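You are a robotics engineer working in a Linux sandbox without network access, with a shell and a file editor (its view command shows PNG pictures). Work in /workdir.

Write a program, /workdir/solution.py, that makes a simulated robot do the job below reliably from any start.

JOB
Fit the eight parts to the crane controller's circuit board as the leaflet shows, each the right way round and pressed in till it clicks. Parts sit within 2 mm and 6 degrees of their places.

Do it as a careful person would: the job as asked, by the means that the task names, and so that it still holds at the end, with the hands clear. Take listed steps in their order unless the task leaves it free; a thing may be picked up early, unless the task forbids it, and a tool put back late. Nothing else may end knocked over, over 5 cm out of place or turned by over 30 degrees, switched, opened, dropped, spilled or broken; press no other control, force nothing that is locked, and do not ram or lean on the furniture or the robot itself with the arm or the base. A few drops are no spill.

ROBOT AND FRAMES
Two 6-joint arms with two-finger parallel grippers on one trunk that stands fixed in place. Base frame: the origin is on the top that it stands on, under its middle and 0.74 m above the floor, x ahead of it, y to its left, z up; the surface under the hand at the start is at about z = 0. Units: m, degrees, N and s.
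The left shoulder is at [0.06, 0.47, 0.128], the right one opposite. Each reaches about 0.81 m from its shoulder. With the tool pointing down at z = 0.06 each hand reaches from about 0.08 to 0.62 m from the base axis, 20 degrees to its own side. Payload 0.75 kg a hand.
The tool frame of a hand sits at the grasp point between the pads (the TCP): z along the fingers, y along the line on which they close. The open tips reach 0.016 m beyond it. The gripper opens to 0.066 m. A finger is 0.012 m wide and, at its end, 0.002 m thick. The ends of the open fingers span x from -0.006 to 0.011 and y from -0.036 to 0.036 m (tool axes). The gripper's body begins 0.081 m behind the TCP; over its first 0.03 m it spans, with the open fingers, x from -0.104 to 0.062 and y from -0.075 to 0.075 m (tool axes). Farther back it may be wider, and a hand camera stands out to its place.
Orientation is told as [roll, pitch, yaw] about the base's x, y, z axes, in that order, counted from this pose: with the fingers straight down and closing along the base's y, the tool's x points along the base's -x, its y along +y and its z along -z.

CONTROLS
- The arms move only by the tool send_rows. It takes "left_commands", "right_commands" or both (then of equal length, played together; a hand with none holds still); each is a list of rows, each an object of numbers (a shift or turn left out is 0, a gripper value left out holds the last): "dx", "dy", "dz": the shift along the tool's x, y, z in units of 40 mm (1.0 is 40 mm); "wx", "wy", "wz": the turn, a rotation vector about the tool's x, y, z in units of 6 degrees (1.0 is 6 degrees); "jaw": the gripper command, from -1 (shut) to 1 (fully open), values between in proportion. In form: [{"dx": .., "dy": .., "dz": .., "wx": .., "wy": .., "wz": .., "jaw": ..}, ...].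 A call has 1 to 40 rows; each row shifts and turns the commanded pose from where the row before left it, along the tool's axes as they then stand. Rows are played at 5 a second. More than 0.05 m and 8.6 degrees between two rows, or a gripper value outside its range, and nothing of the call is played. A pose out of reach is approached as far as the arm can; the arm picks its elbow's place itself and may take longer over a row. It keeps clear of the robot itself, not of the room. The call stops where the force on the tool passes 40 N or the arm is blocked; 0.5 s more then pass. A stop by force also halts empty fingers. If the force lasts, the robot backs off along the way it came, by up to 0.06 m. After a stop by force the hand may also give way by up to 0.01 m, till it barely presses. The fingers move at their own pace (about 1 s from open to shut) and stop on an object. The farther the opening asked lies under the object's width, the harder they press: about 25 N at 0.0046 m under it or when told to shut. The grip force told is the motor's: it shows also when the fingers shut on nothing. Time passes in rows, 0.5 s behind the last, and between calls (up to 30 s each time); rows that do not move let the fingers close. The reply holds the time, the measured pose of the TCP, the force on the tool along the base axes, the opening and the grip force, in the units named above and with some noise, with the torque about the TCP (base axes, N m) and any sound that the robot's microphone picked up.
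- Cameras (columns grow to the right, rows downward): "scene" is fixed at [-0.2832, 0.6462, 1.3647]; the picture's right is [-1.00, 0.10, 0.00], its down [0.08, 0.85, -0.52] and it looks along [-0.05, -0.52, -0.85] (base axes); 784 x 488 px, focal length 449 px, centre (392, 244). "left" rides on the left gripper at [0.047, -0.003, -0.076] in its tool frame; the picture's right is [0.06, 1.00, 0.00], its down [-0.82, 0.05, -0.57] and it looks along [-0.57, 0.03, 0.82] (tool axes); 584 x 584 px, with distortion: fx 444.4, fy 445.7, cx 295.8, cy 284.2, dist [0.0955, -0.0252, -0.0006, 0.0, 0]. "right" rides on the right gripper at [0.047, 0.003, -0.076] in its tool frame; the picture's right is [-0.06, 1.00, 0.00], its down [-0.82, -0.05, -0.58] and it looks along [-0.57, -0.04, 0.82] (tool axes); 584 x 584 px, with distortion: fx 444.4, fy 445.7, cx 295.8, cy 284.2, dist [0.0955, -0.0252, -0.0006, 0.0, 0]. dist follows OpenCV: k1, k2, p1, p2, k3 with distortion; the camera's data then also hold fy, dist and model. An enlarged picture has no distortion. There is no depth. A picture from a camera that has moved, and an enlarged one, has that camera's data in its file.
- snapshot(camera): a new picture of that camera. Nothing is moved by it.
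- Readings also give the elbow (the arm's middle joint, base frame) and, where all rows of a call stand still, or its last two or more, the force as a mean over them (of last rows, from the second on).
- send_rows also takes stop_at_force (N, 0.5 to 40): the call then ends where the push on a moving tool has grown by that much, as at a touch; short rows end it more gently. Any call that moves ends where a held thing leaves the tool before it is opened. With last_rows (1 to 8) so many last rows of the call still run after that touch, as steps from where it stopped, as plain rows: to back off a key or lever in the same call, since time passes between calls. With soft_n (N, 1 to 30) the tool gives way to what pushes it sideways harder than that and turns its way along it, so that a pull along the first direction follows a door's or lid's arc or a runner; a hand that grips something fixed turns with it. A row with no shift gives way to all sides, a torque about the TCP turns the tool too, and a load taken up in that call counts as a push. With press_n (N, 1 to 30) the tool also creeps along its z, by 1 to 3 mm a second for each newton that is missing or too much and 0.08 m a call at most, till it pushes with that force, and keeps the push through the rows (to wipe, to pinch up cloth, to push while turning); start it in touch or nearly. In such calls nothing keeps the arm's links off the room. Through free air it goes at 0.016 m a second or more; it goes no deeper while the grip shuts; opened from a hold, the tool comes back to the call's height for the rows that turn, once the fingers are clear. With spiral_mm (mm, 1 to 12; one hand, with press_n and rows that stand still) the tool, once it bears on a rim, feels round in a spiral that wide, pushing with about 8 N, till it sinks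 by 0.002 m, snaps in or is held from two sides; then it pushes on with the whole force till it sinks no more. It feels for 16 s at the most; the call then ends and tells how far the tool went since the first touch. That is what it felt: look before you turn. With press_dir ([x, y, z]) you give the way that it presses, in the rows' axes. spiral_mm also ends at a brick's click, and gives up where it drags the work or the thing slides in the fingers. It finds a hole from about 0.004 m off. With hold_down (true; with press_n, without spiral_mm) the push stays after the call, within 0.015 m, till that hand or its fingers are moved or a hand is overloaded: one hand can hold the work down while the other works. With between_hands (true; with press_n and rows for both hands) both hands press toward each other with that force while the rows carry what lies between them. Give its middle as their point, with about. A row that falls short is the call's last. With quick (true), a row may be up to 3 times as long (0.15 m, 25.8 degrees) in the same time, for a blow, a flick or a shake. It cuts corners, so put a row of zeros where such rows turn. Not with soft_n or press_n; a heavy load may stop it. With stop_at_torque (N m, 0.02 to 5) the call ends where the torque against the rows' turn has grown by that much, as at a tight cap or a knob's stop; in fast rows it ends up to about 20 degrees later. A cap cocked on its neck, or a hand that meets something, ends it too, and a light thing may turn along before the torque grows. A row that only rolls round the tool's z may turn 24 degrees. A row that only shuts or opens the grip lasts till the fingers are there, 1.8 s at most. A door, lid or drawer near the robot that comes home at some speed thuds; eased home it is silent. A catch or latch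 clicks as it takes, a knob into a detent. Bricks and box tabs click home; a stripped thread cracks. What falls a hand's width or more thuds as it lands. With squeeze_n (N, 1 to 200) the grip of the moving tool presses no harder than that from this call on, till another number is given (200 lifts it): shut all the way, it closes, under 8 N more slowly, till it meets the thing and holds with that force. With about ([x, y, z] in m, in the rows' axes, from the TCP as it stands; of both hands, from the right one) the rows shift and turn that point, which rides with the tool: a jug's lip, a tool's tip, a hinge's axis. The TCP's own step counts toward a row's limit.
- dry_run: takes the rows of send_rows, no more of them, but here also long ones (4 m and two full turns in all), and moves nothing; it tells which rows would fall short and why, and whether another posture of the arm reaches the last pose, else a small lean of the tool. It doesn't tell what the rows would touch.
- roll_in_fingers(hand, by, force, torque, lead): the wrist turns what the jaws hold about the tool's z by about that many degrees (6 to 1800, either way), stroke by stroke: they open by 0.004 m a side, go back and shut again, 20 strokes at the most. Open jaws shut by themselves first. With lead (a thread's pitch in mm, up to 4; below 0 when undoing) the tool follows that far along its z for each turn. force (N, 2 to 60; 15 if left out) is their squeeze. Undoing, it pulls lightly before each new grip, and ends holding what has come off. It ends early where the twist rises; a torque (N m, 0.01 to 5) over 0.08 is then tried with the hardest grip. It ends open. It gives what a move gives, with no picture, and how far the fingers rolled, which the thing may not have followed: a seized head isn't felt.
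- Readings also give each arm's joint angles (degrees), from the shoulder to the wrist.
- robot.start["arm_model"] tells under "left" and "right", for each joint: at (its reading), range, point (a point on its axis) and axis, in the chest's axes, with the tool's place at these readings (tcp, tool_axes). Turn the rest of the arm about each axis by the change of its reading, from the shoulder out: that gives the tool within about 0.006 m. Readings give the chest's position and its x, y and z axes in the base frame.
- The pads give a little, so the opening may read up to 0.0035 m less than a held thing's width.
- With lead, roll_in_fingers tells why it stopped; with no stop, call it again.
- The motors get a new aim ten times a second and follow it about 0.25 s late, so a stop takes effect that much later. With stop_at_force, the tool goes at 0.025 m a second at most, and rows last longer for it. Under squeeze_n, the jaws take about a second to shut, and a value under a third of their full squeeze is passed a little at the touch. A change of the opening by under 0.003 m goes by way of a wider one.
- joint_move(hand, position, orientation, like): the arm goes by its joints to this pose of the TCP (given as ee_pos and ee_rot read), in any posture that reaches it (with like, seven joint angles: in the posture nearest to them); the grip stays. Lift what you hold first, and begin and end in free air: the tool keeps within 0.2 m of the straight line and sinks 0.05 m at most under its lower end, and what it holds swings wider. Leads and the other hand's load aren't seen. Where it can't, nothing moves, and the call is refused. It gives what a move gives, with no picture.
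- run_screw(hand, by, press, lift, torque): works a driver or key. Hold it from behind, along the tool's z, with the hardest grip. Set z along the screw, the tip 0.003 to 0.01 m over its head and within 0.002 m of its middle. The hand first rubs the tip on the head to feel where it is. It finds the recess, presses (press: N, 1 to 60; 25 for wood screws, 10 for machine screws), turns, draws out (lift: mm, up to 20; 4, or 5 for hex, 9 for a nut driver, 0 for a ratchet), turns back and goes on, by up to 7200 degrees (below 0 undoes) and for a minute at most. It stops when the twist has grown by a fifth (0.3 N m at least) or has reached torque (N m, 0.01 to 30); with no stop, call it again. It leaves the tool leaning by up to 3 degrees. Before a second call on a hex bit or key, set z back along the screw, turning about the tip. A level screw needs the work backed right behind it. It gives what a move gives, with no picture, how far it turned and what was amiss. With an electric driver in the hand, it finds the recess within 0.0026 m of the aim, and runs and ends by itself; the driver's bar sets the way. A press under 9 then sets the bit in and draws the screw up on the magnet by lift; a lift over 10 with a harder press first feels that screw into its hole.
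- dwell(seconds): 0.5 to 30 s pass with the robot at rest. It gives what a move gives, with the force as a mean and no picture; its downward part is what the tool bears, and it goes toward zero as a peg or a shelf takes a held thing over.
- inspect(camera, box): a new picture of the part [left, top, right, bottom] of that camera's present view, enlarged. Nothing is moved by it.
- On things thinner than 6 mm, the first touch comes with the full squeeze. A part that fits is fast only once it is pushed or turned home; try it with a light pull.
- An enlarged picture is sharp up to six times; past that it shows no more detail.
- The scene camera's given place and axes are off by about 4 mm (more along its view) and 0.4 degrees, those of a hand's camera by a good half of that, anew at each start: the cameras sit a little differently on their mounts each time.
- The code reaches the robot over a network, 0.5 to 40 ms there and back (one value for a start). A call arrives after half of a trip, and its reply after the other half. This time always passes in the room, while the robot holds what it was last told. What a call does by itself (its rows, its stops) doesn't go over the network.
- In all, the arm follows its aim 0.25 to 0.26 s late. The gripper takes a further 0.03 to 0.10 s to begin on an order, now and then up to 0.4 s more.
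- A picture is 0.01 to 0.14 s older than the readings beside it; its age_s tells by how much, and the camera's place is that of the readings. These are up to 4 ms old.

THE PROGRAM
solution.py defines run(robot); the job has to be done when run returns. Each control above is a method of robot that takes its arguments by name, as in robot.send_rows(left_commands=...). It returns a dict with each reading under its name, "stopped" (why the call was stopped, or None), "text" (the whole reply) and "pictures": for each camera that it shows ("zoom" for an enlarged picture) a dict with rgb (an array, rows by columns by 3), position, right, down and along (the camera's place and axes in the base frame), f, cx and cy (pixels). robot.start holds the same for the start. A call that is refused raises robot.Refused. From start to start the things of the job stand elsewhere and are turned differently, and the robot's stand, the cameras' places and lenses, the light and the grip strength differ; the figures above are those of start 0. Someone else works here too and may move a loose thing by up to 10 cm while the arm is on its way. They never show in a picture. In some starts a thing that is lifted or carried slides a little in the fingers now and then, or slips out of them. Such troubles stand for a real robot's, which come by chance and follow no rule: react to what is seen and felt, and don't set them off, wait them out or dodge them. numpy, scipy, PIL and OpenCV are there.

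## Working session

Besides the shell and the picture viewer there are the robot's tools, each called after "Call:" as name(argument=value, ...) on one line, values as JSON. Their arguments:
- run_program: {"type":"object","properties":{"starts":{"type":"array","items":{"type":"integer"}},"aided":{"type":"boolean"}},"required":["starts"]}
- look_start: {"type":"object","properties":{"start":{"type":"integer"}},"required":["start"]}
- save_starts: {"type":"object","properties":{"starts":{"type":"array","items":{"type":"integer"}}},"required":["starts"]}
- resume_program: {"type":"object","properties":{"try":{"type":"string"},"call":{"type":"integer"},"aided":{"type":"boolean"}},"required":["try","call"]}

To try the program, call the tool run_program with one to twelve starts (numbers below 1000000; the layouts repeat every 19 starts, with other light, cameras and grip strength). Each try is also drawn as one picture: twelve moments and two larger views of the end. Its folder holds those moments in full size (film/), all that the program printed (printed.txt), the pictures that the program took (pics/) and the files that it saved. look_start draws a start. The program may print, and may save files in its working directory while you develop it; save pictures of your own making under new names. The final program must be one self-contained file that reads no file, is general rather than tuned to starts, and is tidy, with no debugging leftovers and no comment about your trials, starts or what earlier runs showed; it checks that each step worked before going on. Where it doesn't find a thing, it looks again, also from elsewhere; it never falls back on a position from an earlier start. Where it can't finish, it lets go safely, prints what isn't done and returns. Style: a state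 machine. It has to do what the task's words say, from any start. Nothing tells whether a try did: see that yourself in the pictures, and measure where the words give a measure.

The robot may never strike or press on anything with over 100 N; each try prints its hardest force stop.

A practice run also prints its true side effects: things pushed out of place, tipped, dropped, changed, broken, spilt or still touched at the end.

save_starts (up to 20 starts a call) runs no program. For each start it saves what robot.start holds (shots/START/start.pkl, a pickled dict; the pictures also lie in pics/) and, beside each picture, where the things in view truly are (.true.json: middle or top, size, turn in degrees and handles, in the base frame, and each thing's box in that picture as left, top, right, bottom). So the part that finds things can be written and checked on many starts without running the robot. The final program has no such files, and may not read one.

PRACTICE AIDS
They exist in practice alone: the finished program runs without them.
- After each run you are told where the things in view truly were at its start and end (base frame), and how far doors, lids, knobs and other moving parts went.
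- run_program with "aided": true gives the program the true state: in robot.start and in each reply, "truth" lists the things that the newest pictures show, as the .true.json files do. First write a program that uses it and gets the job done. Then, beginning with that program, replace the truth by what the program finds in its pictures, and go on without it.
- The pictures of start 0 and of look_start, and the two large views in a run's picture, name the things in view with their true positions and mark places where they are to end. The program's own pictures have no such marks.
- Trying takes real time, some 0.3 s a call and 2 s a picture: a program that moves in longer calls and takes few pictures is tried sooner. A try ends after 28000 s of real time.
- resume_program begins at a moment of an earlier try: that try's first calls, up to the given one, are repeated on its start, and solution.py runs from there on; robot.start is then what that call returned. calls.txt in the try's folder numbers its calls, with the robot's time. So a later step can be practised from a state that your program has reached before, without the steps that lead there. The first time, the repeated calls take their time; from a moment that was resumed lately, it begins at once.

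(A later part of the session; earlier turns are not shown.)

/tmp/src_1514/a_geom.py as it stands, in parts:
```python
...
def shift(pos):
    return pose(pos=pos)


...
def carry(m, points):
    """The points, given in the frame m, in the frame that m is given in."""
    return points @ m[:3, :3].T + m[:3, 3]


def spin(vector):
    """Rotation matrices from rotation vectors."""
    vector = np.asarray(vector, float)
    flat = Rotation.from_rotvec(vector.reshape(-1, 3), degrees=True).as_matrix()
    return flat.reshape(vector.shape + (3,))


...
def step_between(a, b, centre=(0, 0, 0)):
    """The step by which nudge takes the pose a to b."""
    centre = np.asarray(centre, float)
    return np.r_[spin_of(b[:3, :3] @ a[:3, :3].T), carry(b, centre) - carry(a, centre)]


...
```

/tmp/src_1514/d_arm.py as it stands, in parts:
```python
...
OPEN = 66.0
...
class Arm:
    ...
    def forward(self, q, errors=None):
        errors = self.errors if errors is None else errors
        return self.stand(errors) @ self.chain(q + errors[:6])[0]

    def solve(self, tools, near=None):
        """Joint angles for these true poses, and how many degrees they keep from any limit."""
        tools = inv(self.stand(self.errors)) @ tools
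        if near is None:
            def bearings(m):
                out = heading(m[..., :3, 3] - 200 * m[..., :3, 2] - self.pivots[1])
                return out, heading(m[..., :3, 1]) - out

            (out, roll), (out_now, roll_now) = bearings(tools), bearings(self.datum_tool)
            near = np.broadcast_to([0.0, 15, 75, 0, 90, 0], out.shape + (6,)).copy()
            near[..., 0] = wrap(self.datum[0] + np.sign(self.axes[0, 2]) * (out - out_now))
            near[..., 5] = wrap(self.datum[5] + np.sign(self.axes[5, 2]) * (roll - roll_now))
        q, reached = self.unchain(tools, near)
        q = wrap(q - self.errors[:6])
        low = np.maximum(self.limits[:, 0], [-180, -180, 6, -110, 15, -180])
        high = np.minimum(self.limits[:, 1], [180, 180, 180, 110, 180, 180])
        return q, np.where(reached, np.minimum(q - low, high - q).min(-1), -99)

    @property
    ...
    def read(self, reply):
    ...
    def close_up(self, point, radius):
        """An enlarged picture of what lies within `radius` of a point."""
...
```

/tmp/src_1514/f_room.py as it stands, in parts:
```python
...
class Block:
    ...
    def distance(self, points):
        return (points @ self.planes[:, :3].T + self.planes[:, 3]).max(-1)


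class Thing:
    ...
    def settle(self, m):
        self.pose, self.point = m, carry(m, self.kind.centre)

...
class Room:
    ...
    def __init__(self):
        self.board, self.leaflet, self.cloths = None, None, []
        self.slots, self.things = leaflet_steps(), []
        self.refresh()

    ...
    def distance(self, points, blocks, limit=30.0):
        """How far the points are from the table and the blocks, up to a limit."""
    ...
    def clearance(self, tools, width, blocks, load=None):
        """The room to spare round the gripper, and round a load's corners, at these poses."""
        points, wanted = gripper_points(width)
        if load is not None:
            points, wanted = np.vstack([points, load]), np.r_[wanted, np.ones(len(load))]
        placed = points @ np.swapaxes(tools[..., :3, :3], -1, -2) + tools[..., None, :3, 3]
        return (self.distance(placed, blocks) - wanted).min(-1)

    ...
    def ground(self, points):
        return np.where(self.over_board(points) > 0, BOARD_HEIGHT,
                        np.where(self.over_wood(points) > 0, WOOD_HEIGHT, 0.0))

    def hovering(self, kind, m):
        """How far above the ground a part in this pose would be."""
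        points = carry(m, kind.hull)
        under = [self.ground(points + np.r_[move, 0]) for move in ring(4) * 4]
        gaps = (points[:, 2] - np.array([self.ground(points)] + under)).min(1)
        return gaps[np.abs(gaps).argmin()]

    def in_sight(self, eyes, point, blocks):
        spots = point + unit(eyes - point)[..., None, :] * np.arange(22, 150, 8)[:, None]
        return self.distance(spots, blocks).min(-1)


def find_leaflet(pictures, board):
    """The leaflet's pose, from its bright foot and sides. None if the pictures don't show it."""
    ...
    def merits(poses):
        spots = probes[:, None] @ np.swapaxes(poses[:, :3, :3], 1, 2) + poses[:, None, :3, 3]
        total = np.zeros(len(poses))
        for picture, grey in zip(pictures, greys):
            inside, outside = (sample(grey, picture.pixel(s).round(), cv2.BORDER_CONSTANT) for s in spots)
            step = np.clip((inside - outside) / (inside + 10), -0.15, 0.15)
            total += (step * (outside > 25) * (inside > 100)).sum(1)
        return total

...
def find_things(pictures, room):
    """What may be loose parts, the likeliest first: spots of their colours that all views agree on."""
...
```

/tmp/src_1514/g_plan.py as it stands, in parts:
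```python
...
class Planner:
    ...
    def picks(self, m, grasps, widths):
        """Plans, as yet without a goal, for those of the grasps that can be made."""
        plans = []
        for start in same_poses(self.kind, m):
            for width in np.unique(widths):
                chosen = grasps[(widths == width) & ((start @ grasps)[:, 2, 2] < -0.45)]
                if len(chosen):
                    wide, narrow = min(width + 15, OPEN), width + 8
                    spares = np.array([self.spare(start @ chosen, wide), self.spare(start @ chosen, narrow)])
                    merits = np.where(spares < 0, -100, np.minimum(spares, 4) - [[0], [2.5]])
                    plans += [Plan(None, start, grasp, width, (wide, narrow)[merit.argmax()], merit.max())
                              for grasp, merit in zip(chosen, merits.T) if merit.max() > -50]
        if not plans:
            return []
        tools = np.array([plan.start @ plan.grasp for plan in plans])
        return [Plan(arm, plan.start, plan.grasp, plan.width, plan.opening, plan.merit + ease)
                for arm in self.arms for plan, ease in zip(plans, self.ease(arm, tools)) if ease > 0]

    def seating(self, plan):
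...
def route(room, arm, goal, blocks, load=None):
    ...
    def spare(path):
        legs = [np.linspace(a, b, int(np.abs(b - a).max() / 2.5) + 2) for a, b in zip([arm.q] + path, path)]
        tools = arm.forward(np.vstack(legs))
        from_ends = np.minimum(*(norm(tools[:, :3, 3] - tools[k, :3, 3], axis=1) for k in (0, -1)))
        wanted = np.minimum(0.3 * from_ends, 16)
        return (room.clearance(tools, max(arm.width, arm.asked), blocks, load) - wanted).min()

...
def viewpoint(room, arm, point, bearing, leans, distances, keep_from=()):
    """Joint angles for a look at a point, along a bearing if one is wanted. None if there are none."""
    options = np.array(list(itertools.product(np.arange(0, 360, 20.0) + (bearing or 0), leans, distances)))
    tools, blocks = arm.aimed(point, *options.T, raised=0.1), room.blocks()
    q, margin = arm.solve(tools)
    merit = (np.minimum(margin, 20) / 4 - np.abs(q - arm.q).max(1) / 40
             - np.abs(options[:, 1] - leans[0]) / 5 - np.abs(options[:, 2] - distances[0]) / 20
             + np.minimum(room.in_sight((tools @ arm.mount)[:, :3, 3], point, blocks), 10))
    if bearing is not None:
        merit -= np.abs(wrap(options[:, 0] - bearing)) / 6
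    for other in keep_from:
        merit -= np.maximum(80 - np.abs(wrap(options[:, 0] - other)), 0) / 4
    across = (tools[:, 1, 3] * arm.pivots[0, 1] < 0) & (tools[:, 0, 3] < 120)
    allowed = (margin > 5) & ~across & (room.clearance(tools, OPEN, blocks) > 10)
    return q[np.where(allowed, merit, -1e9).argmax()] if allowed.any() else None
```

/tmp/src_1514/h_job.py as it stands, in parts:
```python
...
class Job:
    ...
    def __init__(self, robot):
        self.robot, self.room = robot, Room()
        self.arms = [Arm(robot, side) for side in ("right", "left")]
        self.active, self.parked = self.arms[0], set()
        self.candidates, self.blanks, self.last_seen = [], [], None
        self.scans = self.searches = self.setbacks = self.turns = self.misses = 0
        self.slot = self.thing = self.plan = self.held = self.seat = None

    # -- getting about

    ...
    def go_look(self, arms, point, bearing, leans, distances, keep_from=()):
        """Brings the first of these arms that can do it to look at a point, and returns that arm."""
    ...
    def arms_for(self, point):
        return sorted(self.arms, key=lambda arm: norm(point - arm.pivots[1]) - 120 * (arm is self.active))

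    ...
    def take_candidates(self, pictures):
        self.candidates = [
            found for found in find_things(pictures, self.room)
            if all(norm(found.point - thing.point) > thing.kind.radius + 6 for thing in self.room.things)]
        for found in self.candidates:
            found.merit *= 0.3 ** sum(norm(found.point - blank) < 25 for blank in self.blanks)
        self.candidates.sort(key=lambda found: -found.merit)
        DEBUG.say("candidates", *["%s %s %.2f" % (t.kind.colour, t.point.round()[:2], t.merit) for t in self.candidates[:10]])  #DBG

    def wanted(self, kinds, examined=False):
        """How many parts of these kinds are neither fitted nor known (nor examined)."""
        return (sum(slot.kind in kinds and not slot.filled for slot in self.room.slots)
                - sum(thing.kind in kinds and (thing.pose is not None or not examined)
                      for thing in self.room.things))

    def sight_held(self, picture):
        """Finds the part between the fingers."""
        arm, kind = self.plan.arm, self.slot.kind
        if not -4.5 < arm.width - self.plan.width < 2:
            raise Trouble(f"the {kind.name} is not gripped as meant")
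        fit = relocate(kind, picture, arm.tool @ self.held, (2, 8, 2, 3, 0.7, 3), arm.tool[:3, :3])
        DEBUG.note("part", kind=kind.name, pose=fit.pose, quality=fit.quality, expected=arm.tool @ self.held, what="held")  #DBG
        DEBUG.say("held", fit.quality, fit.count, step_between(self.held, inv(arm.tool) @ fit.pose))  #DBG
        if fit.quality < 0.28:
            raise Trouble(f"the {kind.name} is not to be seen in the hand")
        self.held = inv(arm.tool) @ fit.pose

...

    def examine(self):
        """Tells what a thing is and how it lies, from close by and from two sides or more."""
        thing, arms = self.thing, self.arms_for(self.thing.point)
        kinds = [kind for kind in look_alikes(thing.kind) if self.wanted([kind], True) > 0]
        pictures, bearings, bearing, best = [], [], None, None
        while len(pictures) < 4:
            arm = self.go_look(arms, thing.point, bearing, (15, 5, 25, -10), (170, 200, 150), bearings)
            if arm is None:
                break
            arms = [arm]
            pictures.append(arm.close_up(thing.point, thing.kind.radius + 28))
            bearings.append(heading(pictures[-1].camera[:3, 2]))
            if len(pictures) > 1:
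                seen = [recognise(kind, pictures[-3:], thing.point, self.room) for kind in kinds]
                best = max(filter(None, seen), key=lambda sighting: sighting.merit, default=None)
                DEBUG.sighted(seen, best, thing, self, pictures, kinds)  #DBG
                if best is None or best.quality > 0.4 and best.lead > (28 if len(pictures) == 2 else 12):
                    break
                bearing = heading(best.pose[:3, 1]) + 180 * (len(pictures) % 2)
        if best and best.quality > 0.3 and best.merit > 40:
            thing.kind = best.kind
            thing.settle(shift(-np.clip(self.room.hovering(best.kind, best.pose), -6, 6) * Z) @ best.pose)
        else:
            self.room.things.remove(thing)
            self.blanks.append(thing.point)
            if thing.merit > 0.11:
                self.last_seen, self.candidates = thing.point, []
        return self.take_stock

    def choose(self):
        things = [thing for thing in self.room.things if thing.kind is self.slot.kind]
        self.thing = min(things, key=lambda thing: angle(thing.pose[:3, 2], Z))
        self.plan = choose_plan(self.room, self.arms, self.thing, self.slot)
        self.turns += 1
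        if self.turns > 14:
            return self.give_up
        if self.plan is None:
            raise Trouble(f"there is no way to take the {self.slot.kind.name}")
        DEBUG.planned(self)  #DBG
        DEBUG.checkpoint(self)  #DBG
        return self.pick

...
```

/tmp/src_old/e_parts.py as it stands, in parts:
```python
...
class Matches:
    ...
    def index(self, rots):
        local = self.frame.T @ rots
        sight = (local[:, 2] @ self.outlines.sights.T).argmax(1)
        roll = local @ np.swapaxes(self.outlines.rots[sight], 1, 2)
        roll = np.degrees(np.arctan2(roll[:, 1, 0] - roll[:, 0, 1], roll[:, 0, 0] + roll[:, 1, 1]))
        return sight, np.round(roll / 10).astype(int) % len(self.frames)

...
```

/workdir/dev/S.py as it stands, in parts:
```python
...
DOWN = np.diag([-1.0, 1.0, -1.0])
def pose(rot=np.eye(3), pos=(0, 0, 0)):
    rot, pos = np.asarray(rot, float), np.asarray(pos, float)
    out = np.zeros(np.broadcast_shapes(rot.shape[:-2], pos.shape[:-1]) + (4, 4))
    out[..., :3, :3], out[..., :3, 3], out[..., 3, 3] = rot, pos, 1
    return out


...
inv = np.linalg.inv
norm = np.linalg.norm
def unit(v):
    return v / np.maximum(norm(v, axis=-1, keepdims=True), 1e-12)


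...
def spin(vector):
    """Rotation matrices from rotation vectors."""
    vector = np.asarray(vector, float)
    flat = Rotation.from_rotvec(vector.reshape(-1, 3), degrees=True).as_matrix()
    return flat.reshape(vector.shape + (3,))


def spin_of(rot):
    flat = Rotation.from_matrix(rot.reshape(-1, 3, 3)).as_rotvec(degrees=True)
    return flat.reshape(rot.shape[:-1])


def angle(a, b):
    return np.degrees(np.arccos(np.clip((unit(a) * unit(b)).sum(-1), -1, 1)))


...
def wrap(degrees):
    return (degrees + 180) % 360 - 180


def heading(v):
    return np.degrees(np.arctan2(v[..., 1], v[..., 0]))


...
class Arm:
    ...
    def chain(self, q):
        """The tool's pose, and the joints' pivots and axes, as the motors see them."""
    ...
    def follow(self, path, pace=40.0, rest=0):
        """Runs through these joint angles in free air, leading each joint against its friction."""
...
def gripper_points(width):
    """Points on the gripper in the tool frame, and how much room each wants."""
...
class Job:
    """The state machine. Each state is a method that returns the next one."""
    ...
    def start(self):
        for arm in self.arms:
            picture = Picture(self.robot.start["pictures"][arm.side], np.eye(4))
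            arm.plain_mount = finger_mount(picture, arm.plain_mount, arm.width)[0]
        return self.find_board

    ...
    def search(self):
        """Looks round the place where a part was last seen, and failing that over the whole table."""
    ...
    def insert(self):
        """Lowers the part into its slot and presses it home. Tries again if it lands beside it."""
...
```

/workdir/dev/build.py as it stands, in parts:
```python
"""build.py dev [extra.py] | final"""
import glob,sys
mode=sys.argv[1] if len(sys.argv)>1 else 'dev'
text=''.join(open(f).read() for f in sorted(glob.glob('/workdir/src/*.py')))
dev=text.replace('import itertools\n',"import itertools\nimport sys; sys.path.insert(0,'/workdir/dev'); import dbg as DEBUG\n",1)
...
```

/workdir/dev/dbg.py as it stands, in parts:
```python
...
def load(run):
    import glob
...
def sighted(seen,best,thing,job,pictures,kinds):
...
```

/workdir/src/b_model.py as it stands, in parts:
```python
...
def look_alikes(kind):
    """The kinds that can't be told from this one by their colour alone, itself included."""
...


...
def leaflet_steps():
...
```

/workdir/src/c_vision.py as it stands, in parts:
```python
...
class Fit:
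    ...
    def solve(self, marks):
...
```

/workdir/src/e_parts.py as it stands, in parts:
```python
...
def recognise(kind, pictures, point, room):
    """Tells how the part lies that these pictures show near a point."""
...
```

```bash
cd /workdir && cat > /tmp/pp.py <<'E'
import pickle,numpy as np
np.set_printoptions(precision=1,suppress=True,linewidth=200)
d=pickle.load(open('/workdir/runs/012_start13/dbg.pkl','rb'))
for m in d['moves']:
    if 282<=m['call']<=285: print(m['call'],m['side'],m['cmd'],m['q'],m['n'],m['r']['text'][:700].replace('\n',' | '))
print(d['start']['arm_model']['left'])
import glob
for r in sorted(glob.glob('/workdir/runs/01[34]_*')):
    print(r[-2:],[l.strip() for l in open(r+'/log.txt') if 'TROUBLE' in l],end=' ')
E
timeout 200 python /tmp/pp.py; cat /tmp/r4.txt; grep -rn "dry_run" dev/*.py | head
```

```text
282 right [ 26.  -39.4 118.8   2.   98.8  26.3] [ 26.4 -38.9 118.9   1.9  98.7  25.8] 18 time: 530.0 | left_ee_pos: [0.1976, 0.4039, 0.2501] | left_ee_rot: [1.4, -0.4, -2.5] | left_ft_force: [1.3, -1.9, 1.7] | left_moment: [-0.06, -0.02, 0.11] | left_gripper_width: 0.0659 | left_grip_force: 0.1 | left_joint angles: [27.6, -39.0, 0.0, 119.2, -1.5, 100.0, 24.8] | left_elbow: [-0.0656, 0.5362, 0.3969] | right_ee_pos: [0.1988, -0.3938, 0.2516] | right_ee_rot: [2.3, -0.4, 0.9] | right_ft_force: [2.8, 2.2, 4.2] | right_moment: [-0.06, -0.09, 0.06] | right_gripper_width: 0.0658 | right_grip_force: 0.0 | right_joint angles: [26.5, -38.9, 0.0, 118.8, 1.9, 98.7, 25.8] | right_elbow: [-0.0663, -0.5324, 0.4004] | right joints allow a turn about the tool's z of: [140.0, -200.0] | chest position: [0.0001, -0.0002, 0.128] | chest 
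283 left [103.5 -24.5 147.9 -10.8  70.3 145.4] [ 94.7 -26.2 144.8  -9.6  73.6 131.8] 8 time: 531.9 | left_ee_pos: [0.0801, 0.3247, 0.0869] | left_ee_rot: [3.8, -14.7, 33.0] | left_ft_force: [1.9, -1.7, 2.9] | left_moment: [0.09, 0.06, -0.07] | left_gripper_width: 0.0659 | left_grip_force: 0.0 | left_joint angles: [94.7, -26.1, 0.0, 144.8, -9.6, 73.6, 131.9] | left_elbow: [0.0662, 0.5441, 0.4255] | left hand out of reach, approached as far as the arm can: row 7 (row 7: the arm would meet the robot's body; short by 0.025 m and 5.0 degrees) | right_ee_pos: [0.1986, -0.3939, 0.2514] | right_ee_rot: [2.3, -0.4, 0.9] | right_ft_force: [2.1, 2.3, 4.2] | right_moment: [-0.02, -0.09, 0.04] | right_gripper_width: 0.0658 | right_grip_force: 0.0 | right_joint angles: [26.4, -38.9, 0.0, 118.9, 1.9, 98.7, 25.8] | right_elbo
284 left [ 96.  -30.1 137.6  -9.1  83.  131.3] [ 96.1 -29.2 139.1  -9.3  82.7 131.9] 6 time: 533.6 | left_ee_pos: [0.0764, 0.3225, 0.1243] | left_ee_rot: [3.7, -15.1, 33.1] | left_ft_force: [1.2, 0.0, -4.1] | left_moment: [-0.08, -0.05, 0.06] | left_gripper_width: 0.0659 | left_grip_force: 0.1 | left_joint angles: [96.0, -29.2, 0.0, 139.1, -9.2, 82.7, 131.8] | left_elbow: [0.0709, 0.5649, 0.4174] | right_ee_pos: [0.1985, -0.394, 0.2512] | right_ee_rot: [2.3, -0.4, 0.8] | right_ft_force: [1.8, 2.7, 2.6] | right_moment: [-0.03, -0.05, 0.06] | right_gripper_width: 0.0658 | right_grip_force: 0.1 | right_joint angles: [26.4, -38.9, 0.0, 118.9, 1.9, 98.7, 25.8] | right_elbow: [-0.0663, -0.5324, 0.4004] | left joints allow a turn about the tool's z of: [300.0, -40.0] | chest position: [0.0001, -0.0002, 0.128] | chest axe
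285 left [103.5 -24.5 147.9 -10.8  70.3 145.4] [100.2 -26.8 143.9 -10.1  76.1 138.9] 3 time: 534.6 | left_ee_pos: [0.0686, 0.3252, 0.0944] | left_ee_rot: [2.0, -16.1, 34.9] | left_ft_force: [1.0, -1.7, 4.1] | left_moment: [0.14, 0.09, -0.04] | left_gripper_width: 0.0659 | left_grip_force: 0.1 | left_joint angles: [100.2, -26.8, 0.0, 143.8, -10.1, 76.1, 138.9] | left_elbow: [0.0791, 0.5492, 0.4233] | left hand out of reach, approached as far as the arm can: row 2 (row 2: the arm would meet the robot's body; short by 0.03 m and 2.0 degrees) | right_ee_pos: [0.1985, -0.394, 0.2511] | right_ee_rot: [2.3, -0.3, 0.8] | right_ft_force: [1.1, 2.3, 2.4] | right_moment: [-0.05, -0.08, 0.08] | right_gripper_width: 0.0658 | right_grip_force: 0.2 | right_joint angles: [26.4, -38.9, 0.0, 119.0, 1.9, 98.7, 25.8] | right_elbo
{'at': [50.12, 8.21, 0.0, 69.56, -0.01, 103.42, 49.97], 'range': [[-175.0, 175.0], [-104.0, 70.0], [0.0, 0.0], [2.0, 178.0], [-175.0, 175.0], [-105.0, 126.0], [-175.0, 175.0]], 'point': [[0.06, 0.47, -0.048], [0.06, 0.47, 0.0], [0.06, 0.47, 0.0], [0.1253, 0.3919, 0.2885], [0.2506, 0.2419, 0.3308], [0.3132, 0.1669, 0.352], [0.3119, 0.1686, 0.2473]], 'axis': [[0.0, 0.0, -1.0], [0.7674, 0.6412, 0.0], [0.0, 0.0, 0.0], [0.7674, 0.6412, 0.0], [-0.6266, 0.75, -0.2118], [0.7674, 0.6412, 0.0002], [0.0132, -0.0161, 0.9998]], 'slides': [False, False, False, False, False, False, False], 'tcp': [0.3107, 0.1701, 0.1523], 'tool_axes': [[-0.9999, 0.0018, 0.0124], [0.002, 0.9999, 0.0161], [-0.0124, 0.0161, -0.9998]]}
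19 [] 20 [] 21 [] 22 [] 23 ['[54 105s] TROUBLE the right arm fell short'] 24 [] 25 ['[48 74s] TROUBLE the right arm fell short', '[50 75s] TROUBLE the right arm fell short'] 27 [] 28 [] 26 ['[44 85s] TROUBLE the right arm fell short', '[48 94s] TROUBLE the right arm fell short'] 29 [] 30 [] 31 ['[48 94s] TROUBLE the right arm fell short'] 32 [] 33 [] 34 [] 35 [] 36 [] 37 [] 
```

```bash
cd /workdir && cat > dev/x_dry.py <<'E'


def run(robot):
    import pickle
    job = Job(robot)
    job.start()
    arm = job.arms[0]
    rng = np.random.default_rng(1)
    arm.follow([arm.solve(pose(DOWN, [260, -260, 150]))[0]], rest=2)
    now = arm.chain(arm.command)[0]
    out = []
    while len(out) < 420:
        trunk = len(out) % 3 == 2
        centre = np.array([0, 0, 0.]) if trunk else np.array([60, -470, 0.])
        b = rng.uniform(-100, 10) if trunk else rng.uniform(10, 110)
        d = np.array([np.cos(np.radians(b)), np.sin(np.radians(b)), 0])
        rot = spin(rng.uniform(-180, 180) * Z) @ spin(rng.choice([0, 0, 1]) * rng.uniform(-50, 50) * Y) @ DOWN
        z = rng.choice([15, 15, 40, 80, 130])
        tools = np.array([pose(rot, centre + d * r + z * Z) for r in np.arange(290, 60, -8.0)])
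        q0, margin = arm.solve(tools[0])
        if margin < 5:
            continue
        q, margins = arm.solve(tools, q0)
        lead = arm.chain(np.linspace(arm.command, q0, 7))[0]
        allt = np.concatenate([lead, tools[1:]])
        steps = inv(allt[:-1]) @ allt[1:]
        rows = [dict(zip(("dx", "dy", "dz", "wx", "wy", "wz"), row)) for row in np.c_[steps[:, :3, 3] / 40, spin_of(steps[:, :3, :3]) / 6].tolist()]
        try:
            r = robot.dry_run(right_commands=rows)
        except robot.Refused as e:
            out.append(dict(err=str(e)))
            continue
        out.append(dict(tools=allt[1:], q=q, margins=margins, text=r["text"], keys=list(r), trunk=trunk))
    pickle.dump(dict(out=out, start={k: v for k, v in robot.start.items() if k != "pictures"}), open("dry.pkl", "wb"))
    print(out[0]["text"][:600], out[0]["keys"])
E
python dev/build.py dev dev/x_dry.py; cat /tmp/r4.txt
```

```text
terminal plug 13 [ 0.46 -0.76 -0.17  0.81] [0.18 0.5  0.49 0.04]
cartridge fuse 13 [ 0.2  -0.7  -0.46  0.81] [0.36 0.29 0.46 0.04]
relay 14 [ 0.7  -1.43 -0.58  0.77] [0.55 0.71 0.46 0.05]
speed knob 14 [ 0.03 -0.13 -0.07  0.73] [0.41 0.51 0.37 0.04]
display module 13 [ 0.37 -0.95 -0.63  0.83] [0.53 0.57 0.4  0.07]
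processor module 14 [ 0.45 -1.13 -0.53  0.75] [0.42 0.55 0.4  0.03]
motor driver 28 [ 0.3  -0.81 -0.62  0.72] [0.33 0.4  0.42 0.05]
```

Call:
run_program(starts=[7], aided=true)

```text
start 7: the program ran to its end; ended at 8 s after 421 calls; force stops 0; side effects: none; picture: runs/015_start7/film.png
truly, at the start (base frame, m): processor module middle [0.143, 0.05, 0.022], turned -21.0 degrees; display module middle [0.192, 0.227, 0.01], turned -37.0 degrees; motor driver middle [0.353, 0.198, 0.011], turned -154.0 degrees; motor driver middle [0.359, 0.017, 0.011], turned 146.0 degrees; terminal plug middle [0.086, -0.085, 0.025], turned 60.0 degrees; cartridge fuse middle [0.15, -0.212, 0.025], turned 95.0 degrees; controller circuit board middle [0.188, -0.085, 0.028], turned -90.0 degrees; circuit kit board middle [0.2, -0.085, 0.009], turned -90.0 degrees; circuit leaflet middle [0.478, -0.111, 0.133], turned -90.0 degrees; teal club t-shirt middle [0.304, -0.556, 0.035], its own corners (two of the hem, then the upper outer ends) [[0.331, -0.6, 0.001], [0.293, -0.56, 0.001], [0.329, -0.446, 0.001], [0.338, -0.527, 0.001]], the middle of its top edge [0.323, -0.533, 0.066], 16% lying open; teal club t-shirt middle [0.301, 0.331, 0.038], its own corners (two of the hem, then the upper outer ends) [[0.219, 0.344, 0.002], [0.311, 0.358, 0.002], [0.32, 0.231, 0.001], [0.245, 0.407, 0.002]], the middle of its top edge [0.391, 0.272, 0.001], 16% lying open
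truly, at the end (base frame, m): processor module middle [0.143, 0.05, 0.022], turned -21.0 degrees; display module middle [0.192, 0.227, 0.01], turned -37.0 degrees; motor driver middle [0.353, 0.198, 0.011], turned -154.0 degrees; motor driver middle [0.359, 0.017, 0.011], turned 146.0 degrees; terminal plug middle [0.086, -0.085, 0.025], turned 60.0 degrees; cartridge fuse middle [0.15, -0.212, 0.025], turned 95.0 degrees; controller circuit board middle [0.188, -0.085, 0.028], turned -90.0 degrees; circuit kit board middle [0.2, -0.085, 0.009], turned -90.0 degrees; circuit leaflet middle [0.478, -0.111, 0.133], turned -90.0 degrees; teal club t-shirt middle [0.304, -0.556, 0.035], its own corners (two of the hem, then the upper outer ends) [[0.331, -0.6, 0.001], [0.293, -0.56, 0.001], [0.329, -0.446, 0.001], [0.338, -0.527, 0.001]], the middle of its top edge [0.323, -0.533, 0.066], 16% lying open; teal club t-shirt middle [0.301, 0.331, 0.038], its own corners (two of the hem, then the upper outer ends) [[0.219, 0.344, 0.002], [0.311, 0.358, 0.002], [0.32, 0.231, 0.001], [0.245, 0.407, 0.002]], the middle of its top edge [0.391, 0.272, 0.001], 16% lying open
right hand would fall short: row 22, 23, 24, 25, 26, 27, 28, 29, 30, 31, 32, 33, 34 (row 22: the arm would meet the robot's body; short by 0.01 m and 0.0 degrees; no clear posture reaches the last pose from here) ['stopped', 'text', 'right hand would fall short', 'truth', 'pictures']
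```

```bash
cd /workdir && cat > /tmp/pp.py <<'E'
import sys; sys.path.insert(0,'/workdir/dev')
import pickle,re,numpy as np,dbg
from S import *
D=pickle.load(open('/workdir/runs/015_start7/dry.pkl','rb')); rows=[]
from collections import Counter
why=Counter()
for o in D['out']:
    if 'err' in o: why[o['err'][:80]]+=1; continue
    m=re.search(r'\(row (\d+): ([^;]*); short by ([\d.]+) m and ([\d.]+)',o['text'])
    if not m: why['none']+=1; continue
    why[m[2]]+=1; k=int(m[1])-1
    if 'body' not in m[2] or k<7: continue
    t=o['tools'][k]; c=np.array([0,0,0.]) if o['trunk'] else np.array([60,-470,0.])
    d=(t[:3,3]-c)*[1,1,0]; rel=wrap(heading(t[:3,0])-heading(d))
    rows.append((o['trunk'],norm(d),t[2,3],angle(t[:3,2],-Z),rel,t[:3,2]@unit(d),heading(d),o['q'][k-5][2],float(m[3])))
print(why)
R=np.array(rows)
for trunk in (0,1):
    for z in (15,40,80,130):
        s=R[(R[:,0]==trunk)&(abs(R[:,2]-z)<1)&(R[:,3]<1)]; s=s[np.argsort(s[:,4])]
        print(trunk,z,' '.join('%d:%d'%(r[4],r[1]) for r in s))
    s=R[(R[:,0]==trunk)&(R[:,3]>1)]; s=s[np.argsort(s[:,5])]
    print('tilted',' '.join('%.2f/z%d/%d:%d'%(r[5],r[2],r[4],r[1]) for r in s))
E
timeout 200 python /tmp/pp.py
```

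```text
Counter({"the arm would meet the robot's body": 371, 'none': 27, 'the arm would meet the other arm': 21, 'joint 6 at its end (1 is at the shoulder)': 1})
0 15 -169:130 -166:130 -165:138 -164:130 -162:138 -156:154 -155:154 -144:153 -140:162 -133:170 -129:162 -129:162 -119:178 -119:178 -117:178 -103:170 -100:170 -99:170 -95:169 -91:178 -91:170 -83:162 -81:170 -79:161 -73:177 -70:178 -70:178 -61:178 -51:154 -46:170 -45:170 -43:170 -31:154 -28:146 -27:146 -25:146 -22:154 -22:153 -20:154 -16:154 -14:154 10:154 11:154 11:154 17:154 24:145 24:145 25:146 31:138 31:145 34:154 43:170 49:154 51:170 51:170 53:162 54:170 56:170 63:170 74:178 74:177 75:178 77:170 96:162 102:162 107:170 111:177 113:170 121:169 135:161 135:170 136:162 146:161 156:154 165:153 169:154
0 40 -145:145 -127:162 -114:161 -113:170 -105:170 -104:170 -102:170 -91:169 -89:162 -80:170 -70:170 -68:170 -65:161 -60:154 -57:161 -36:154 -31:146 -30:146 -19:137 -15:138 -14:130 14:130 16:138 17:138 24:146 26:138 44:154 52:170 54:162 78:170 80:154 85:170 102:162 115:170 118:161 128:170 133:154 154:138 159:137 163:137 165:130 167:137 170:130 178:130
0 80 -147:138 -144:146 -141:138 -138:146 -138:130 -129:138 -126:146 -121:154 -111:154 -99:146 -75:146 -71:138 -71:146 -68:153 -58:146 -48:138 -34:130 -32:122 -29:122 47:130 53:146 58:138 66:145 70:138 91:146 124:129 135:138 152:114 171:114
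0 130 -157:66 -151:74 -134:82 -132:81 -129:81 -124:81 -122:82 -116:82 -112:82 -74:82 -64:82 -56:73 -48:74 39:74 42:74 46:74 48:74 60:82 64:82 68:82 70:82 76:81 81:81 97:82 108:81 108:81 111:81 117:82 123:81 138:74 138:74 152:66 154:66 154:66 160:66 166:66
tilted -0.72/z130/18:65 -0.67/z15/21:113 -0.67/z80/171:130 -0.59/z40/159:130 -0.56/z15/-140:138 -0.53/z40/-174:122 -0.52/z130/-143:65 -0.49/z15/-40:121 -0.44/z40/-171:122 -0.43/z80/173:121 -0.41/z80/153:122 -0.38/z130/56:82 -0.34/z15/-152:138 -0.34/z15/-137:130 -0.33/z15/-30:130 -0.32/z15/-52:154 -0.28/z15/-39:145 -0.24/z15/-111:154 -0.21/z80/-136:137 -0.21/z40/-52:154 -0.20/z80/128:146 -0.18/z130/-70:89 -0.18/z40/-117:153 -0.16/z15/36:146 -0.16/z15/142:146 -0.13/z15/49:154 -0.12/z130/-59:82 -0.11/z40/-138:154 -0.10/z15/-112:154 -0.10/z40/-101:153 -0.10/z80/71:154 -0.09/z40/147:146 -0.07/z40/-113:162 -0.07/z15/150:146 -0.05/z80/-55:146 -0.03/z15/-94:170 -0.03/z15/94:169 -0.02/z80/-87:154 -0.02/z15/147:154 0.00/z40/89:162 0.00/z15/-91:170 0.00/z80/-92:153 0.00/z40/89:162 0.01/z15/-103:178 0.01/z15/-120:178 0.01/z40/96:170 0.02/z80/-75:154 0.02/z15/-92:178 0.03/z80/-94:154 0.03/z130/82:82 0.04/z130/79:90 0.04/z130/-145:74 0.04/z15/48:170 0.04/z15/-50:170 0.05/z80/73:138 0.08/z40/83:177 0.10/z40/-144:162 0.14/z80/-126:138 0.15/z130/-74:106 0.15/z40/77:186 0.16/z80/111:154 0.17/z15/76:177 0.18/z80/-118:154 0.19/z80/-23:129 0.20/z130/-134:81 0.21/z40/-15:170 0.21/z15/121:194 0.22/z80/-73:170 0.23/z15/-16:226 0.24/z15/140:177 0.25/z130/65:105 0.26/z40/-160:162 0.26/z15/124:202 0.31/z80/-42:138 0.32/z130/-39:98 0.33/z15/121:210 0.33/z80/-55:154 0.35/z15/-126:209 0.36/z15/59:202 0.43/z130/-38:113 0.49/z130/23:113 0.53/z80/-135:162 0.54/z15/45:226 0.57/z15/-35:225 0.61/z80/-20:210 0.61/z130/-166:121 0.65/z40/-19:258 0.66/z80/-21:258
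1 15 -137:90 -121:98 -109:106 -92:106 -77:106 -53:97 -48:98 -30:82 -26:74 -17:106 -4:130 0:113 5:122 7:121 20:114 41:90 46:98 58:106 62:106 62:105 97:105 114:106 116:106 118:106 121:97 131:98 132:98 147:82 152:74 178:82
1 40 -166:74 -166:66 -161:66 -158:66 -118:98 -92:90 -37:74 17:114 40:74 40:82 65:90 79:90 100:98 118:90 161:66 178:74
1 80 -129:66 -107:74 -103:74 -78:82 -48:66 5:98 12:114 18:122 23:90 80:74 95:90
1 130 32:82 35:82 40:82 79:66
tilted -0.59/z15/148:66 -0.20/z80/-114:74 -0.19/z15/115:90 -0.19/z130/108:66 -0.19/z80/63:66 -0.16/z40/-74:89 -0.14/z130/109:74 -0.14/z15/-102:98 -0.13/z15/-48:90 -0.13/z15/-178:66 -0.07/z80/73:74 -0.04/z15/170:74 0.01/z15/65:106 0.02/z130/93:66 0.02/z80/-75:74 0.04/z80/49:66 0.05/z15/-80:105 0.07/z15/165:90 0.10/z40/-69:98 0.11/z40/-70:98 0.11/z80/72:90 0.11/z15/-123:105 0.17/z15/74:114 0.24/z15/120:121 0.26/z130/51:82 0.38/z130/-31:90 0.54/z130/-24:98 0.54/z15/-136:138 0.57/z15/39:138 0.59/z80/27:162 0.62/z130/-3:162 0.64/z80/-19:161
```

```bash
cd /workdir && cat > dev/selfc.py <<'E'
import sys; sys.path.insert(0,'/workdir/dev')
import pickle,re,numpy as np,dbg
from S import *
D=pickle.load(open('/workdir/runs/015_start7/dry.pkl','rb')); T=[];tr=[];sh=[]
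for o in D['out']:
    m=re.search(r'\(row (\d+): ([^;]*); short by ([\d.]+) m and ([\d.]+)',o.get('text',''))
    if not m or 'body' not in m[2] or int(m[1])<8: continue
    k=int(m[1])-1; t=o['tools'][k].copy(); d=unit(o['tools'][k-1][:3,3]-t[:3,3]); t[:3,3]+=d*min(float(m[3])*1000,12); T.append(t); tr.append(o['trunk']); sh.append(float(m[3]))
T=np.array(T); tr=np.array(tr); print(np.unique(sh,return_counts=True))
def clear(x,T,tr):
    ya,za,ra,xb,zb,rb,xc,zc,rc,zd,rd,re_,h,dr,h2,zf,rf,rfoot=x
    P=np.array([(0,ya,za),(0,-ya,za),(xb,0,zb),(xc,0,zc),(0,0,zd),(0,0,zf)]); R=np.array([ra,ra,rb,rc,rd,rf])
    W=P@np.swapaxes(T[:,:3,:3],1,2)+T[:,None,:3,3]
    c=np.where(tr[:,None],[0,0],[60,-470])[:,None]
    up=np.maximum(W[...,2]-np.where(tr,h2,h)[:,None],0)
    d=np.hypot(norm(W[...,:2]-c,axis=-1),up)-R+np.where(tr,dr,0)[:,None]
    return d.min(1),d.argmin(1)
x0=np.array([60,-85,115,-60,-130,70,40,-90,90,-220,100,0,90,70,90,-30,130,0.])
for sel,name in ((~tr,'stand'),(tr|True,'all')):
    f=least_squares(lambda x:np.r_[clear(x,T[sel],tr[sel])[0],(x-x0)*.02],x0,loss='soft_l1',f_scale=4)
    d,a=clear(f.x,T[sel],tr[sel]); print(name,f.x.round(),np.percentile(d,[0,5,25,50,75,95,100]),np.bincount(a))
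    print(np.percentile(d[tr[sel]],[0,5,25,50,75,95,100]) if tr[sel].any() else '')
E
timeout 200 python dev/selfc.py
```

```text
(array([0.  , 0.  , 0.01, 0.01, 0.01, 0.01, 0.01, 0.01, 0.01]), array([23, 47, 41, 41, 45, 71, 46, 42, 10]))
stand [  37.  -35.  145.  -60. -130.   70.   40.  -90.   90. -220.  100.    0.   34.   70.   90. -151.  206.    0.] [-25.44 -10.29  -3.29  -0.01   3.82   8.    32.92] [123 110   0   0   0  40]

all [  29.  -75.  158.  -60. -130.   70.   40.  -90.   90. -220.  100.    0.   51.   74.  130.  -45.  152.    0.] [-29.22 -15.45  -5.27   0.48   3.93  22.66  59.09] [159 138   0   0   0  69]
[-29.22 -24.67 -10.59   0.82   9.9   40.79  51.77]
```

```bash
cd /workdir && cat >> dev/selfc.py <<'E'
P,_=gripper_points(66.); W=P@np.swapaxes(T[:,:3,:3],1,2)+T[:,None,:3,3]
def sdf(q): return norm(np.maximum(q,0),axis=-1)+np.minimum(q.max(-1),0)
def cl(x,kind):
    w=W[~tr]-[60,-470,0]; r=norm(w[...,:2],axis=-1)
    col=sdf(np.stack([r-x[3],w[...,2]-x[4]],-1))
    if kind=='cyl': b=sdf(np.stack([r-x[0],w[...,2]-x[1]],-1))
    else: b=sdf(np.stack([abs(w[...,0])-x[0],abs(w[...,1])-x[5],w[...,2]-x[1]],-1))
    d=np.minimum(b,col)-x[2]; return d.min(1),d.argmin(1)
for kind in('cyl','box'):
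    x0=np.array([100,60,20,25,150,100.])
    f=least_squares(lambda x:np.r_[cl(x,kind)[0],(x-x0)*.02],x0,loss='soft_l1',f_scale=4); d,a=cl(f.x,kind)
    print(kind,f.x.round(),np.percentile(d,[0,5,25,50,75,95,100]))
    b=heading(T[~tr][:,:3,3]-[60,-470,0]); print([ (k,np.median(d[(b>=k)&(b<k+10)]).round()) for k in range(10,110,10)])
    for k in np.argsort(-abs(d))[:10]: print(d[k].round(),P[a[k]],T[~tr][k][:3,3].round(),T[~tr][k][:3,2])
def ct(x):
    w=W[tr]; r=norm(w[...,:2],axis=-1); return (sdf(np.stack([r-x[0],w[...,2]-x[1]],-1))).min(1)
f=least_squares(ct,[50,150.],loss='soft_l1',f_scale=4); print(f.x,np.percentile(ct(f.x),[0,5,25,50,75,95,100]))
E
timeout 200 python dev/selfc.py | sed 's/np.float64//g' | tail -26
```

```text
[-29.22 -24.67 -10.59   0.82   9.9   40.79  51.77]
cyl [131.  84. -16.  67. 152. 100.] [-18.13  -6.87  -2.68  -0.62   2.46   7.01  16.99]
[(10, (1.0)), (20, (-0.0)), (30, (2.0)), (40, (-1.0)), (50, (-0.0)), (60, (-1.0)), (70, (-1.0)), (80, (-1.0)), (90, (-1.0)), (100, (1.0))]
-18.0 [-1.6 34.6 16. ] [  42. -345.   15.] [-0.35 -0.54 -0.77]
17.0 [ 30.   -53.57 -70.  ] [  74. -310.   15.] [ 0.  0. -1.]
17.0 [-112.  -25.  -97.] [ 173. -426.  130.] [ 0.37  0.38 -0.85]
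-16.0 [ -1.6 -34.6  16. ] [  99. -357.   15.] [ 0.04 -0.73 -0.69]
15.0 [-112.    0.  -97.] [  64. -234.   15.] [ 0.07  0.23 -0.97]
13.0 [ 25.75 -37.   -52.  ] [  81. -312.   15.] [ 0.  0. -1.]
-13.0 [-26.  59. -38.] [  84. -309.   15.] [ 0.  0. -1.]
-12.0 [-26. -59. -38.] [ 136. -327.   15.] [ 0.  0. -1.]
-12.0 [-26. -59. -38.] [ 149. -352.   15.] [ 0.  0. -1.]
12.0 [-12.6  47.1 -14. ] [ 223. -410.   80.] [ 0.45 -0.59 -0.67]
box [110.  88. -11.  59. 155. 108.] [-18.21 -11.12  -5.06   0.23   5.3    9.73  13.67]
[(10, (4.0)), (20, (4.0)), (30, (-7.0)), (40, (-4.0)), (50, (-3.0)), (60, (-4.0)), (70, (0.0)), (80, (3.0)), (90, (4.0)), (100, (6.0))]
-18.0 [ -30.  -75. -100.] [ 198. -286.   15.] [-0.11  0.75 -0.65]
-16.0 [-112.   25. -140.] [  89. -242.   15.] [ 0.48  0.51 -0.71]
-16.0 [ 24.  59. -38.] [ 200. -385.   15.] [ 0.12 -0.65 -0.75]
-14.0 [-26. -59. -38.] [ 199. -354.   15.] [ 0.  0. -1.]
-14.0 [ 20.8   55.03 -30.  ] [ 192. -420.   15.] [-0.26 -0.28 -0.92]
14.0 [13.18 44.6  -8.  ] [  74. -324.   80.] [ 0.  0. -1.]
-13.0 [-26. -59. -38.] [ 196. -355.   15.] [ 0.  0. -1.]
-13.0 [-26. -37. -38.] [ 191. -386.   15.] [ 0.  0. -1.]
-13.0 [ 8.3 32.9 16. ] [ 173. -404.   40.] [-0.44 -0.31 -0.84]
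13.0 [-26.  59. -38.] [  44. -296.   40.] [ 0.  0. -1.]
[ 26.39 175.74] [-21.05 -17.87  -9.12   0.09   7.16  20.36  23.23]
```

```bash
cd /workdir && python - <<'E'
def sub(p,a,b,n=1):
    s=open(p).read(); assert s.count(a)>=1,(p,a); open(p,'w').write(s.replace(a,b) if n==0 else s.replace(a,b,n))
p='src/d_arm.py'
sub(p,'''        """Joint angles for these true poses, and how many degrees they keep from any limit."""''','''        """Joint angles for these true poses, and how far they keep from any limit (degrees or mm)."""''')
sub(p,'''        return q, np.where(reached, np.minimum(q - low, high - q).min(-1), -99)
''','''        margin = np.minimum(np.minimum(q - low, high - q).min(-1), self.base_room(q))
        return q, np.where(reached, margin, -99)

    def base_room(self, q):
        """How far the gripper stays outside the zone round the arm's base that the robot guards."""
        points = carry_each(self.chain(q)[0], gripper_points(OPEN)[0])
        out = norm(points[..., :2] - self.pivots[1, :2], axis=-1)
        return np.maximum(out - 115, points[..., 2] - 68).min(-1)
''')
sub('src/a_geom.py','''def spin(vector):''','''def carry_each(poses, points):
    return points @ np.swapaxes(poses[..., :3, :3], -1, -2) + poses[..., None, :3, 3]


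def spin(vector):''')
p='src/f_room.py'
sub(p,'''        placed = points @ np.swapaxes(tools[..., :3, :3], -1, -2) + tools[..., None, :3, 3]
        return (self.distance(placed, blocks) - wanted).min(-1)''','''        return (self.distance(carry_each(tools, points), blocks) - wanted).min(-1)''')
sub(p,'''        spots = probes[:, None] @ np.swapaxes(poses[:, :3, :3], 1, 2) + poses[:, None, :3, 3]
''','''        spots = carry_each(poses, probes[:, None])
''')
sub(p,'''    def in_sight(self, eyes, point, blocks):
        spots = point + unit(eyes - point)[..., None, :] * np.arange(22, 150, 8)[:, None]
        return self.distance(spots, blocks).min(-1)
''','''    def in_sight(self, eyes, point, blocks):
        """By how much the lines from these eyes to a point pass everything, up to 10 mm."""
        spots = point + unit(eyes - point)[..., None, :] * np.arange(22, 150, 8)[:, None]
        step = 0 if self.board is None else np.maximum(self.ground(spots[..., 2, :]) - self.ground(point), 0)
        return self.distance(spots, blocks, 10.0).min(-1) - 0.4 * step
''')
sub(p,'''        self.slots, self.things = leaflet_steps(), []
''','''        self.slots, self.things, self.failed_grasps = leaflet_steps(), [], []
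''')
p='src/g_plan.py'
sub(p,'''             + np.minimum(room.in_sight((tools @ arm.mount)[:, :3, 3], point, blocks), 10))''','''             + room.in_sight((tools @ arm.mount)[:, :3, 3], point, blocks))''')
sub(p,'''    allowed = (margin > 5) & ~across''','''    allowed = (margin > 5) & (arm.base_room(q) > 22) & ~across''')
sub(p,'''        tools = np.array([plan.start @ plan.grasp for plan in plans])
        return [''','''        tools = np.array([plan.start @ plan.grasp for plan in plans])
        for plan, tool in zip(plans, tools):
            plan.merit -= 7 * sum(norm(step_between(tool, failed)) < 25 for failed in self.room.failed_grasps)
        return [''')
sub(p,'''        tools = arm.forward(np.vstack(legs))
''','''        tools = arm.forward(np.vstack(legs))
        guarded = arm.base_room(np.vstack(legs))
''')
sub(p,'''        return (room.clearance(tools, max(arm.width, arm.asked), blocks, load) - wanted).min()''','''        return (np.minimum(room.clearance(tools, max(arm.width, arm.asked), blocks, load), guarded) - wanted).min()''')
p='src/h_job.py'
sub(p,'''        self.slot = self.thing = self.plan = self.held = self.seat = None
''','''        self.slot = self.thing = self.plan = self.held = self.seat = None
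        self.aim, self.clicked = np.zeros(3), False
''')
sub(p,'''        self.candidates = [
            found for found in find_things(pictures, self.room)
            if all(norm(found.point - thing.point) > thing.kind.radius + 6 for thing in self.room.things)]
        for found in self.candidates:
            found.merit *= 0.3 ** sum(norm(found.point - blank) < 25 for blank in self.blanks)
        self.candidates.sort(key=lambda found: -found.merit)
''','''        found = [new for new in find_things(pictures, self.room)
                 if all(norm(new.point - thing.point) > thing.kind.radius + 6 for thing in self.room.things)]
        for new in found:
            new.merit *= 0.3 ** sum(norm(new.point - blank) < 25 for blank in self.blanks)
        found += [old for old in self.candidates if all(norm(old.point - new.point) > 25 for new in found)]
        self.candidates = sorted(found, key=lambda thing: -thing.merit)
''')
sub(p,'''DEBUG.say("held", fit.quality, fit.count, step''','''DEBUG.say("held", fit.quality, fit.merit, step''')
s=open(p).read(); a=s.index('    def examine(self):'); b=s.index('    def choose(self):')
s=s[:a]+'''    def examine(self):
        """Tells what a thing is and how it lies, from close by and from two sides or more."""
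        room, thing, arms = self.room, self.thing, self.arms_for(self.thing.point)
        kinds = [kind for kind in look_alikes(thing.kind) if self.wanted([kind], True) > 0]
        point, pictures, bearings, bearing, best = thing.point, [], [], None, None
        room.things.remove(thing)
        self.blanks.append(point)
        while kinds and len(pictures) < 4:
            room.things.append(thing)
            arm = self.go_look(arms, point, bearing, (15, 5, 25, -10) if best is None else (25, 15, 5),
                               (170, 200, 150) if best is None else (140, 170), bearings)
            room.things.remove(thing)
            if arm is None:
                break
            arms = [arm]
            pictures.append(arm.close_up(point, thing.kind.radius + 28))
            bearings.append(heading(pictures[-1].camera[:3, 2]))
            if len(pictures) > 1:
                seen = [recognise(kind, pictures[-3:], point, room) for kind in kinds]
                likeliest = max(seen, key=lambda sighting: sighting.merit)
                DEBUG.sighted(seen, likeliest, thing, self, pictures, kinds)  #DBG
                if likeliest.merit < 110 or likeliest.quality < 0.45:
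                    break
                best, kinds, point = likeliest, [likeliest.kind], carry(likeliest.pose, likeliest.kind.centre)
                if best.lead > (25 if len(pictures) == 2 else 12):
                    break
                bearing = heading(best.pose[:3, 1]) + 180 * (len(pictures) % 2)
        if best:
            thing.kind = best.kind
            thing.settle(shift(-np.clip(room.hovering(best.kind, best.pose), -6, 6) * Z) @ best.pose)
            room.things.append(thing)
            self.blanks.pop()
        elif thing.merit > 0.2:
            self.last_seen = point
        return self.take_stock

'''+s[b:]
open(p,'w').write(s)
E
grep -n "def examine" -A40 src/h_job.py | head -5
```

```text
204:    def examine(self):
205-        """Tells what a thing is and how it lies, from close by and from two sides or more."""
206-        room, thing, arms = self.room, self.thing, self.arms_for(self.thing.point)
207-        kinds = [kind for kind in look_alikes(thing.kind) if self.wanted([kind], True) > 0]
208-        point, pictures, bearings, bearing, best = thing.point, [], [], None, None
```

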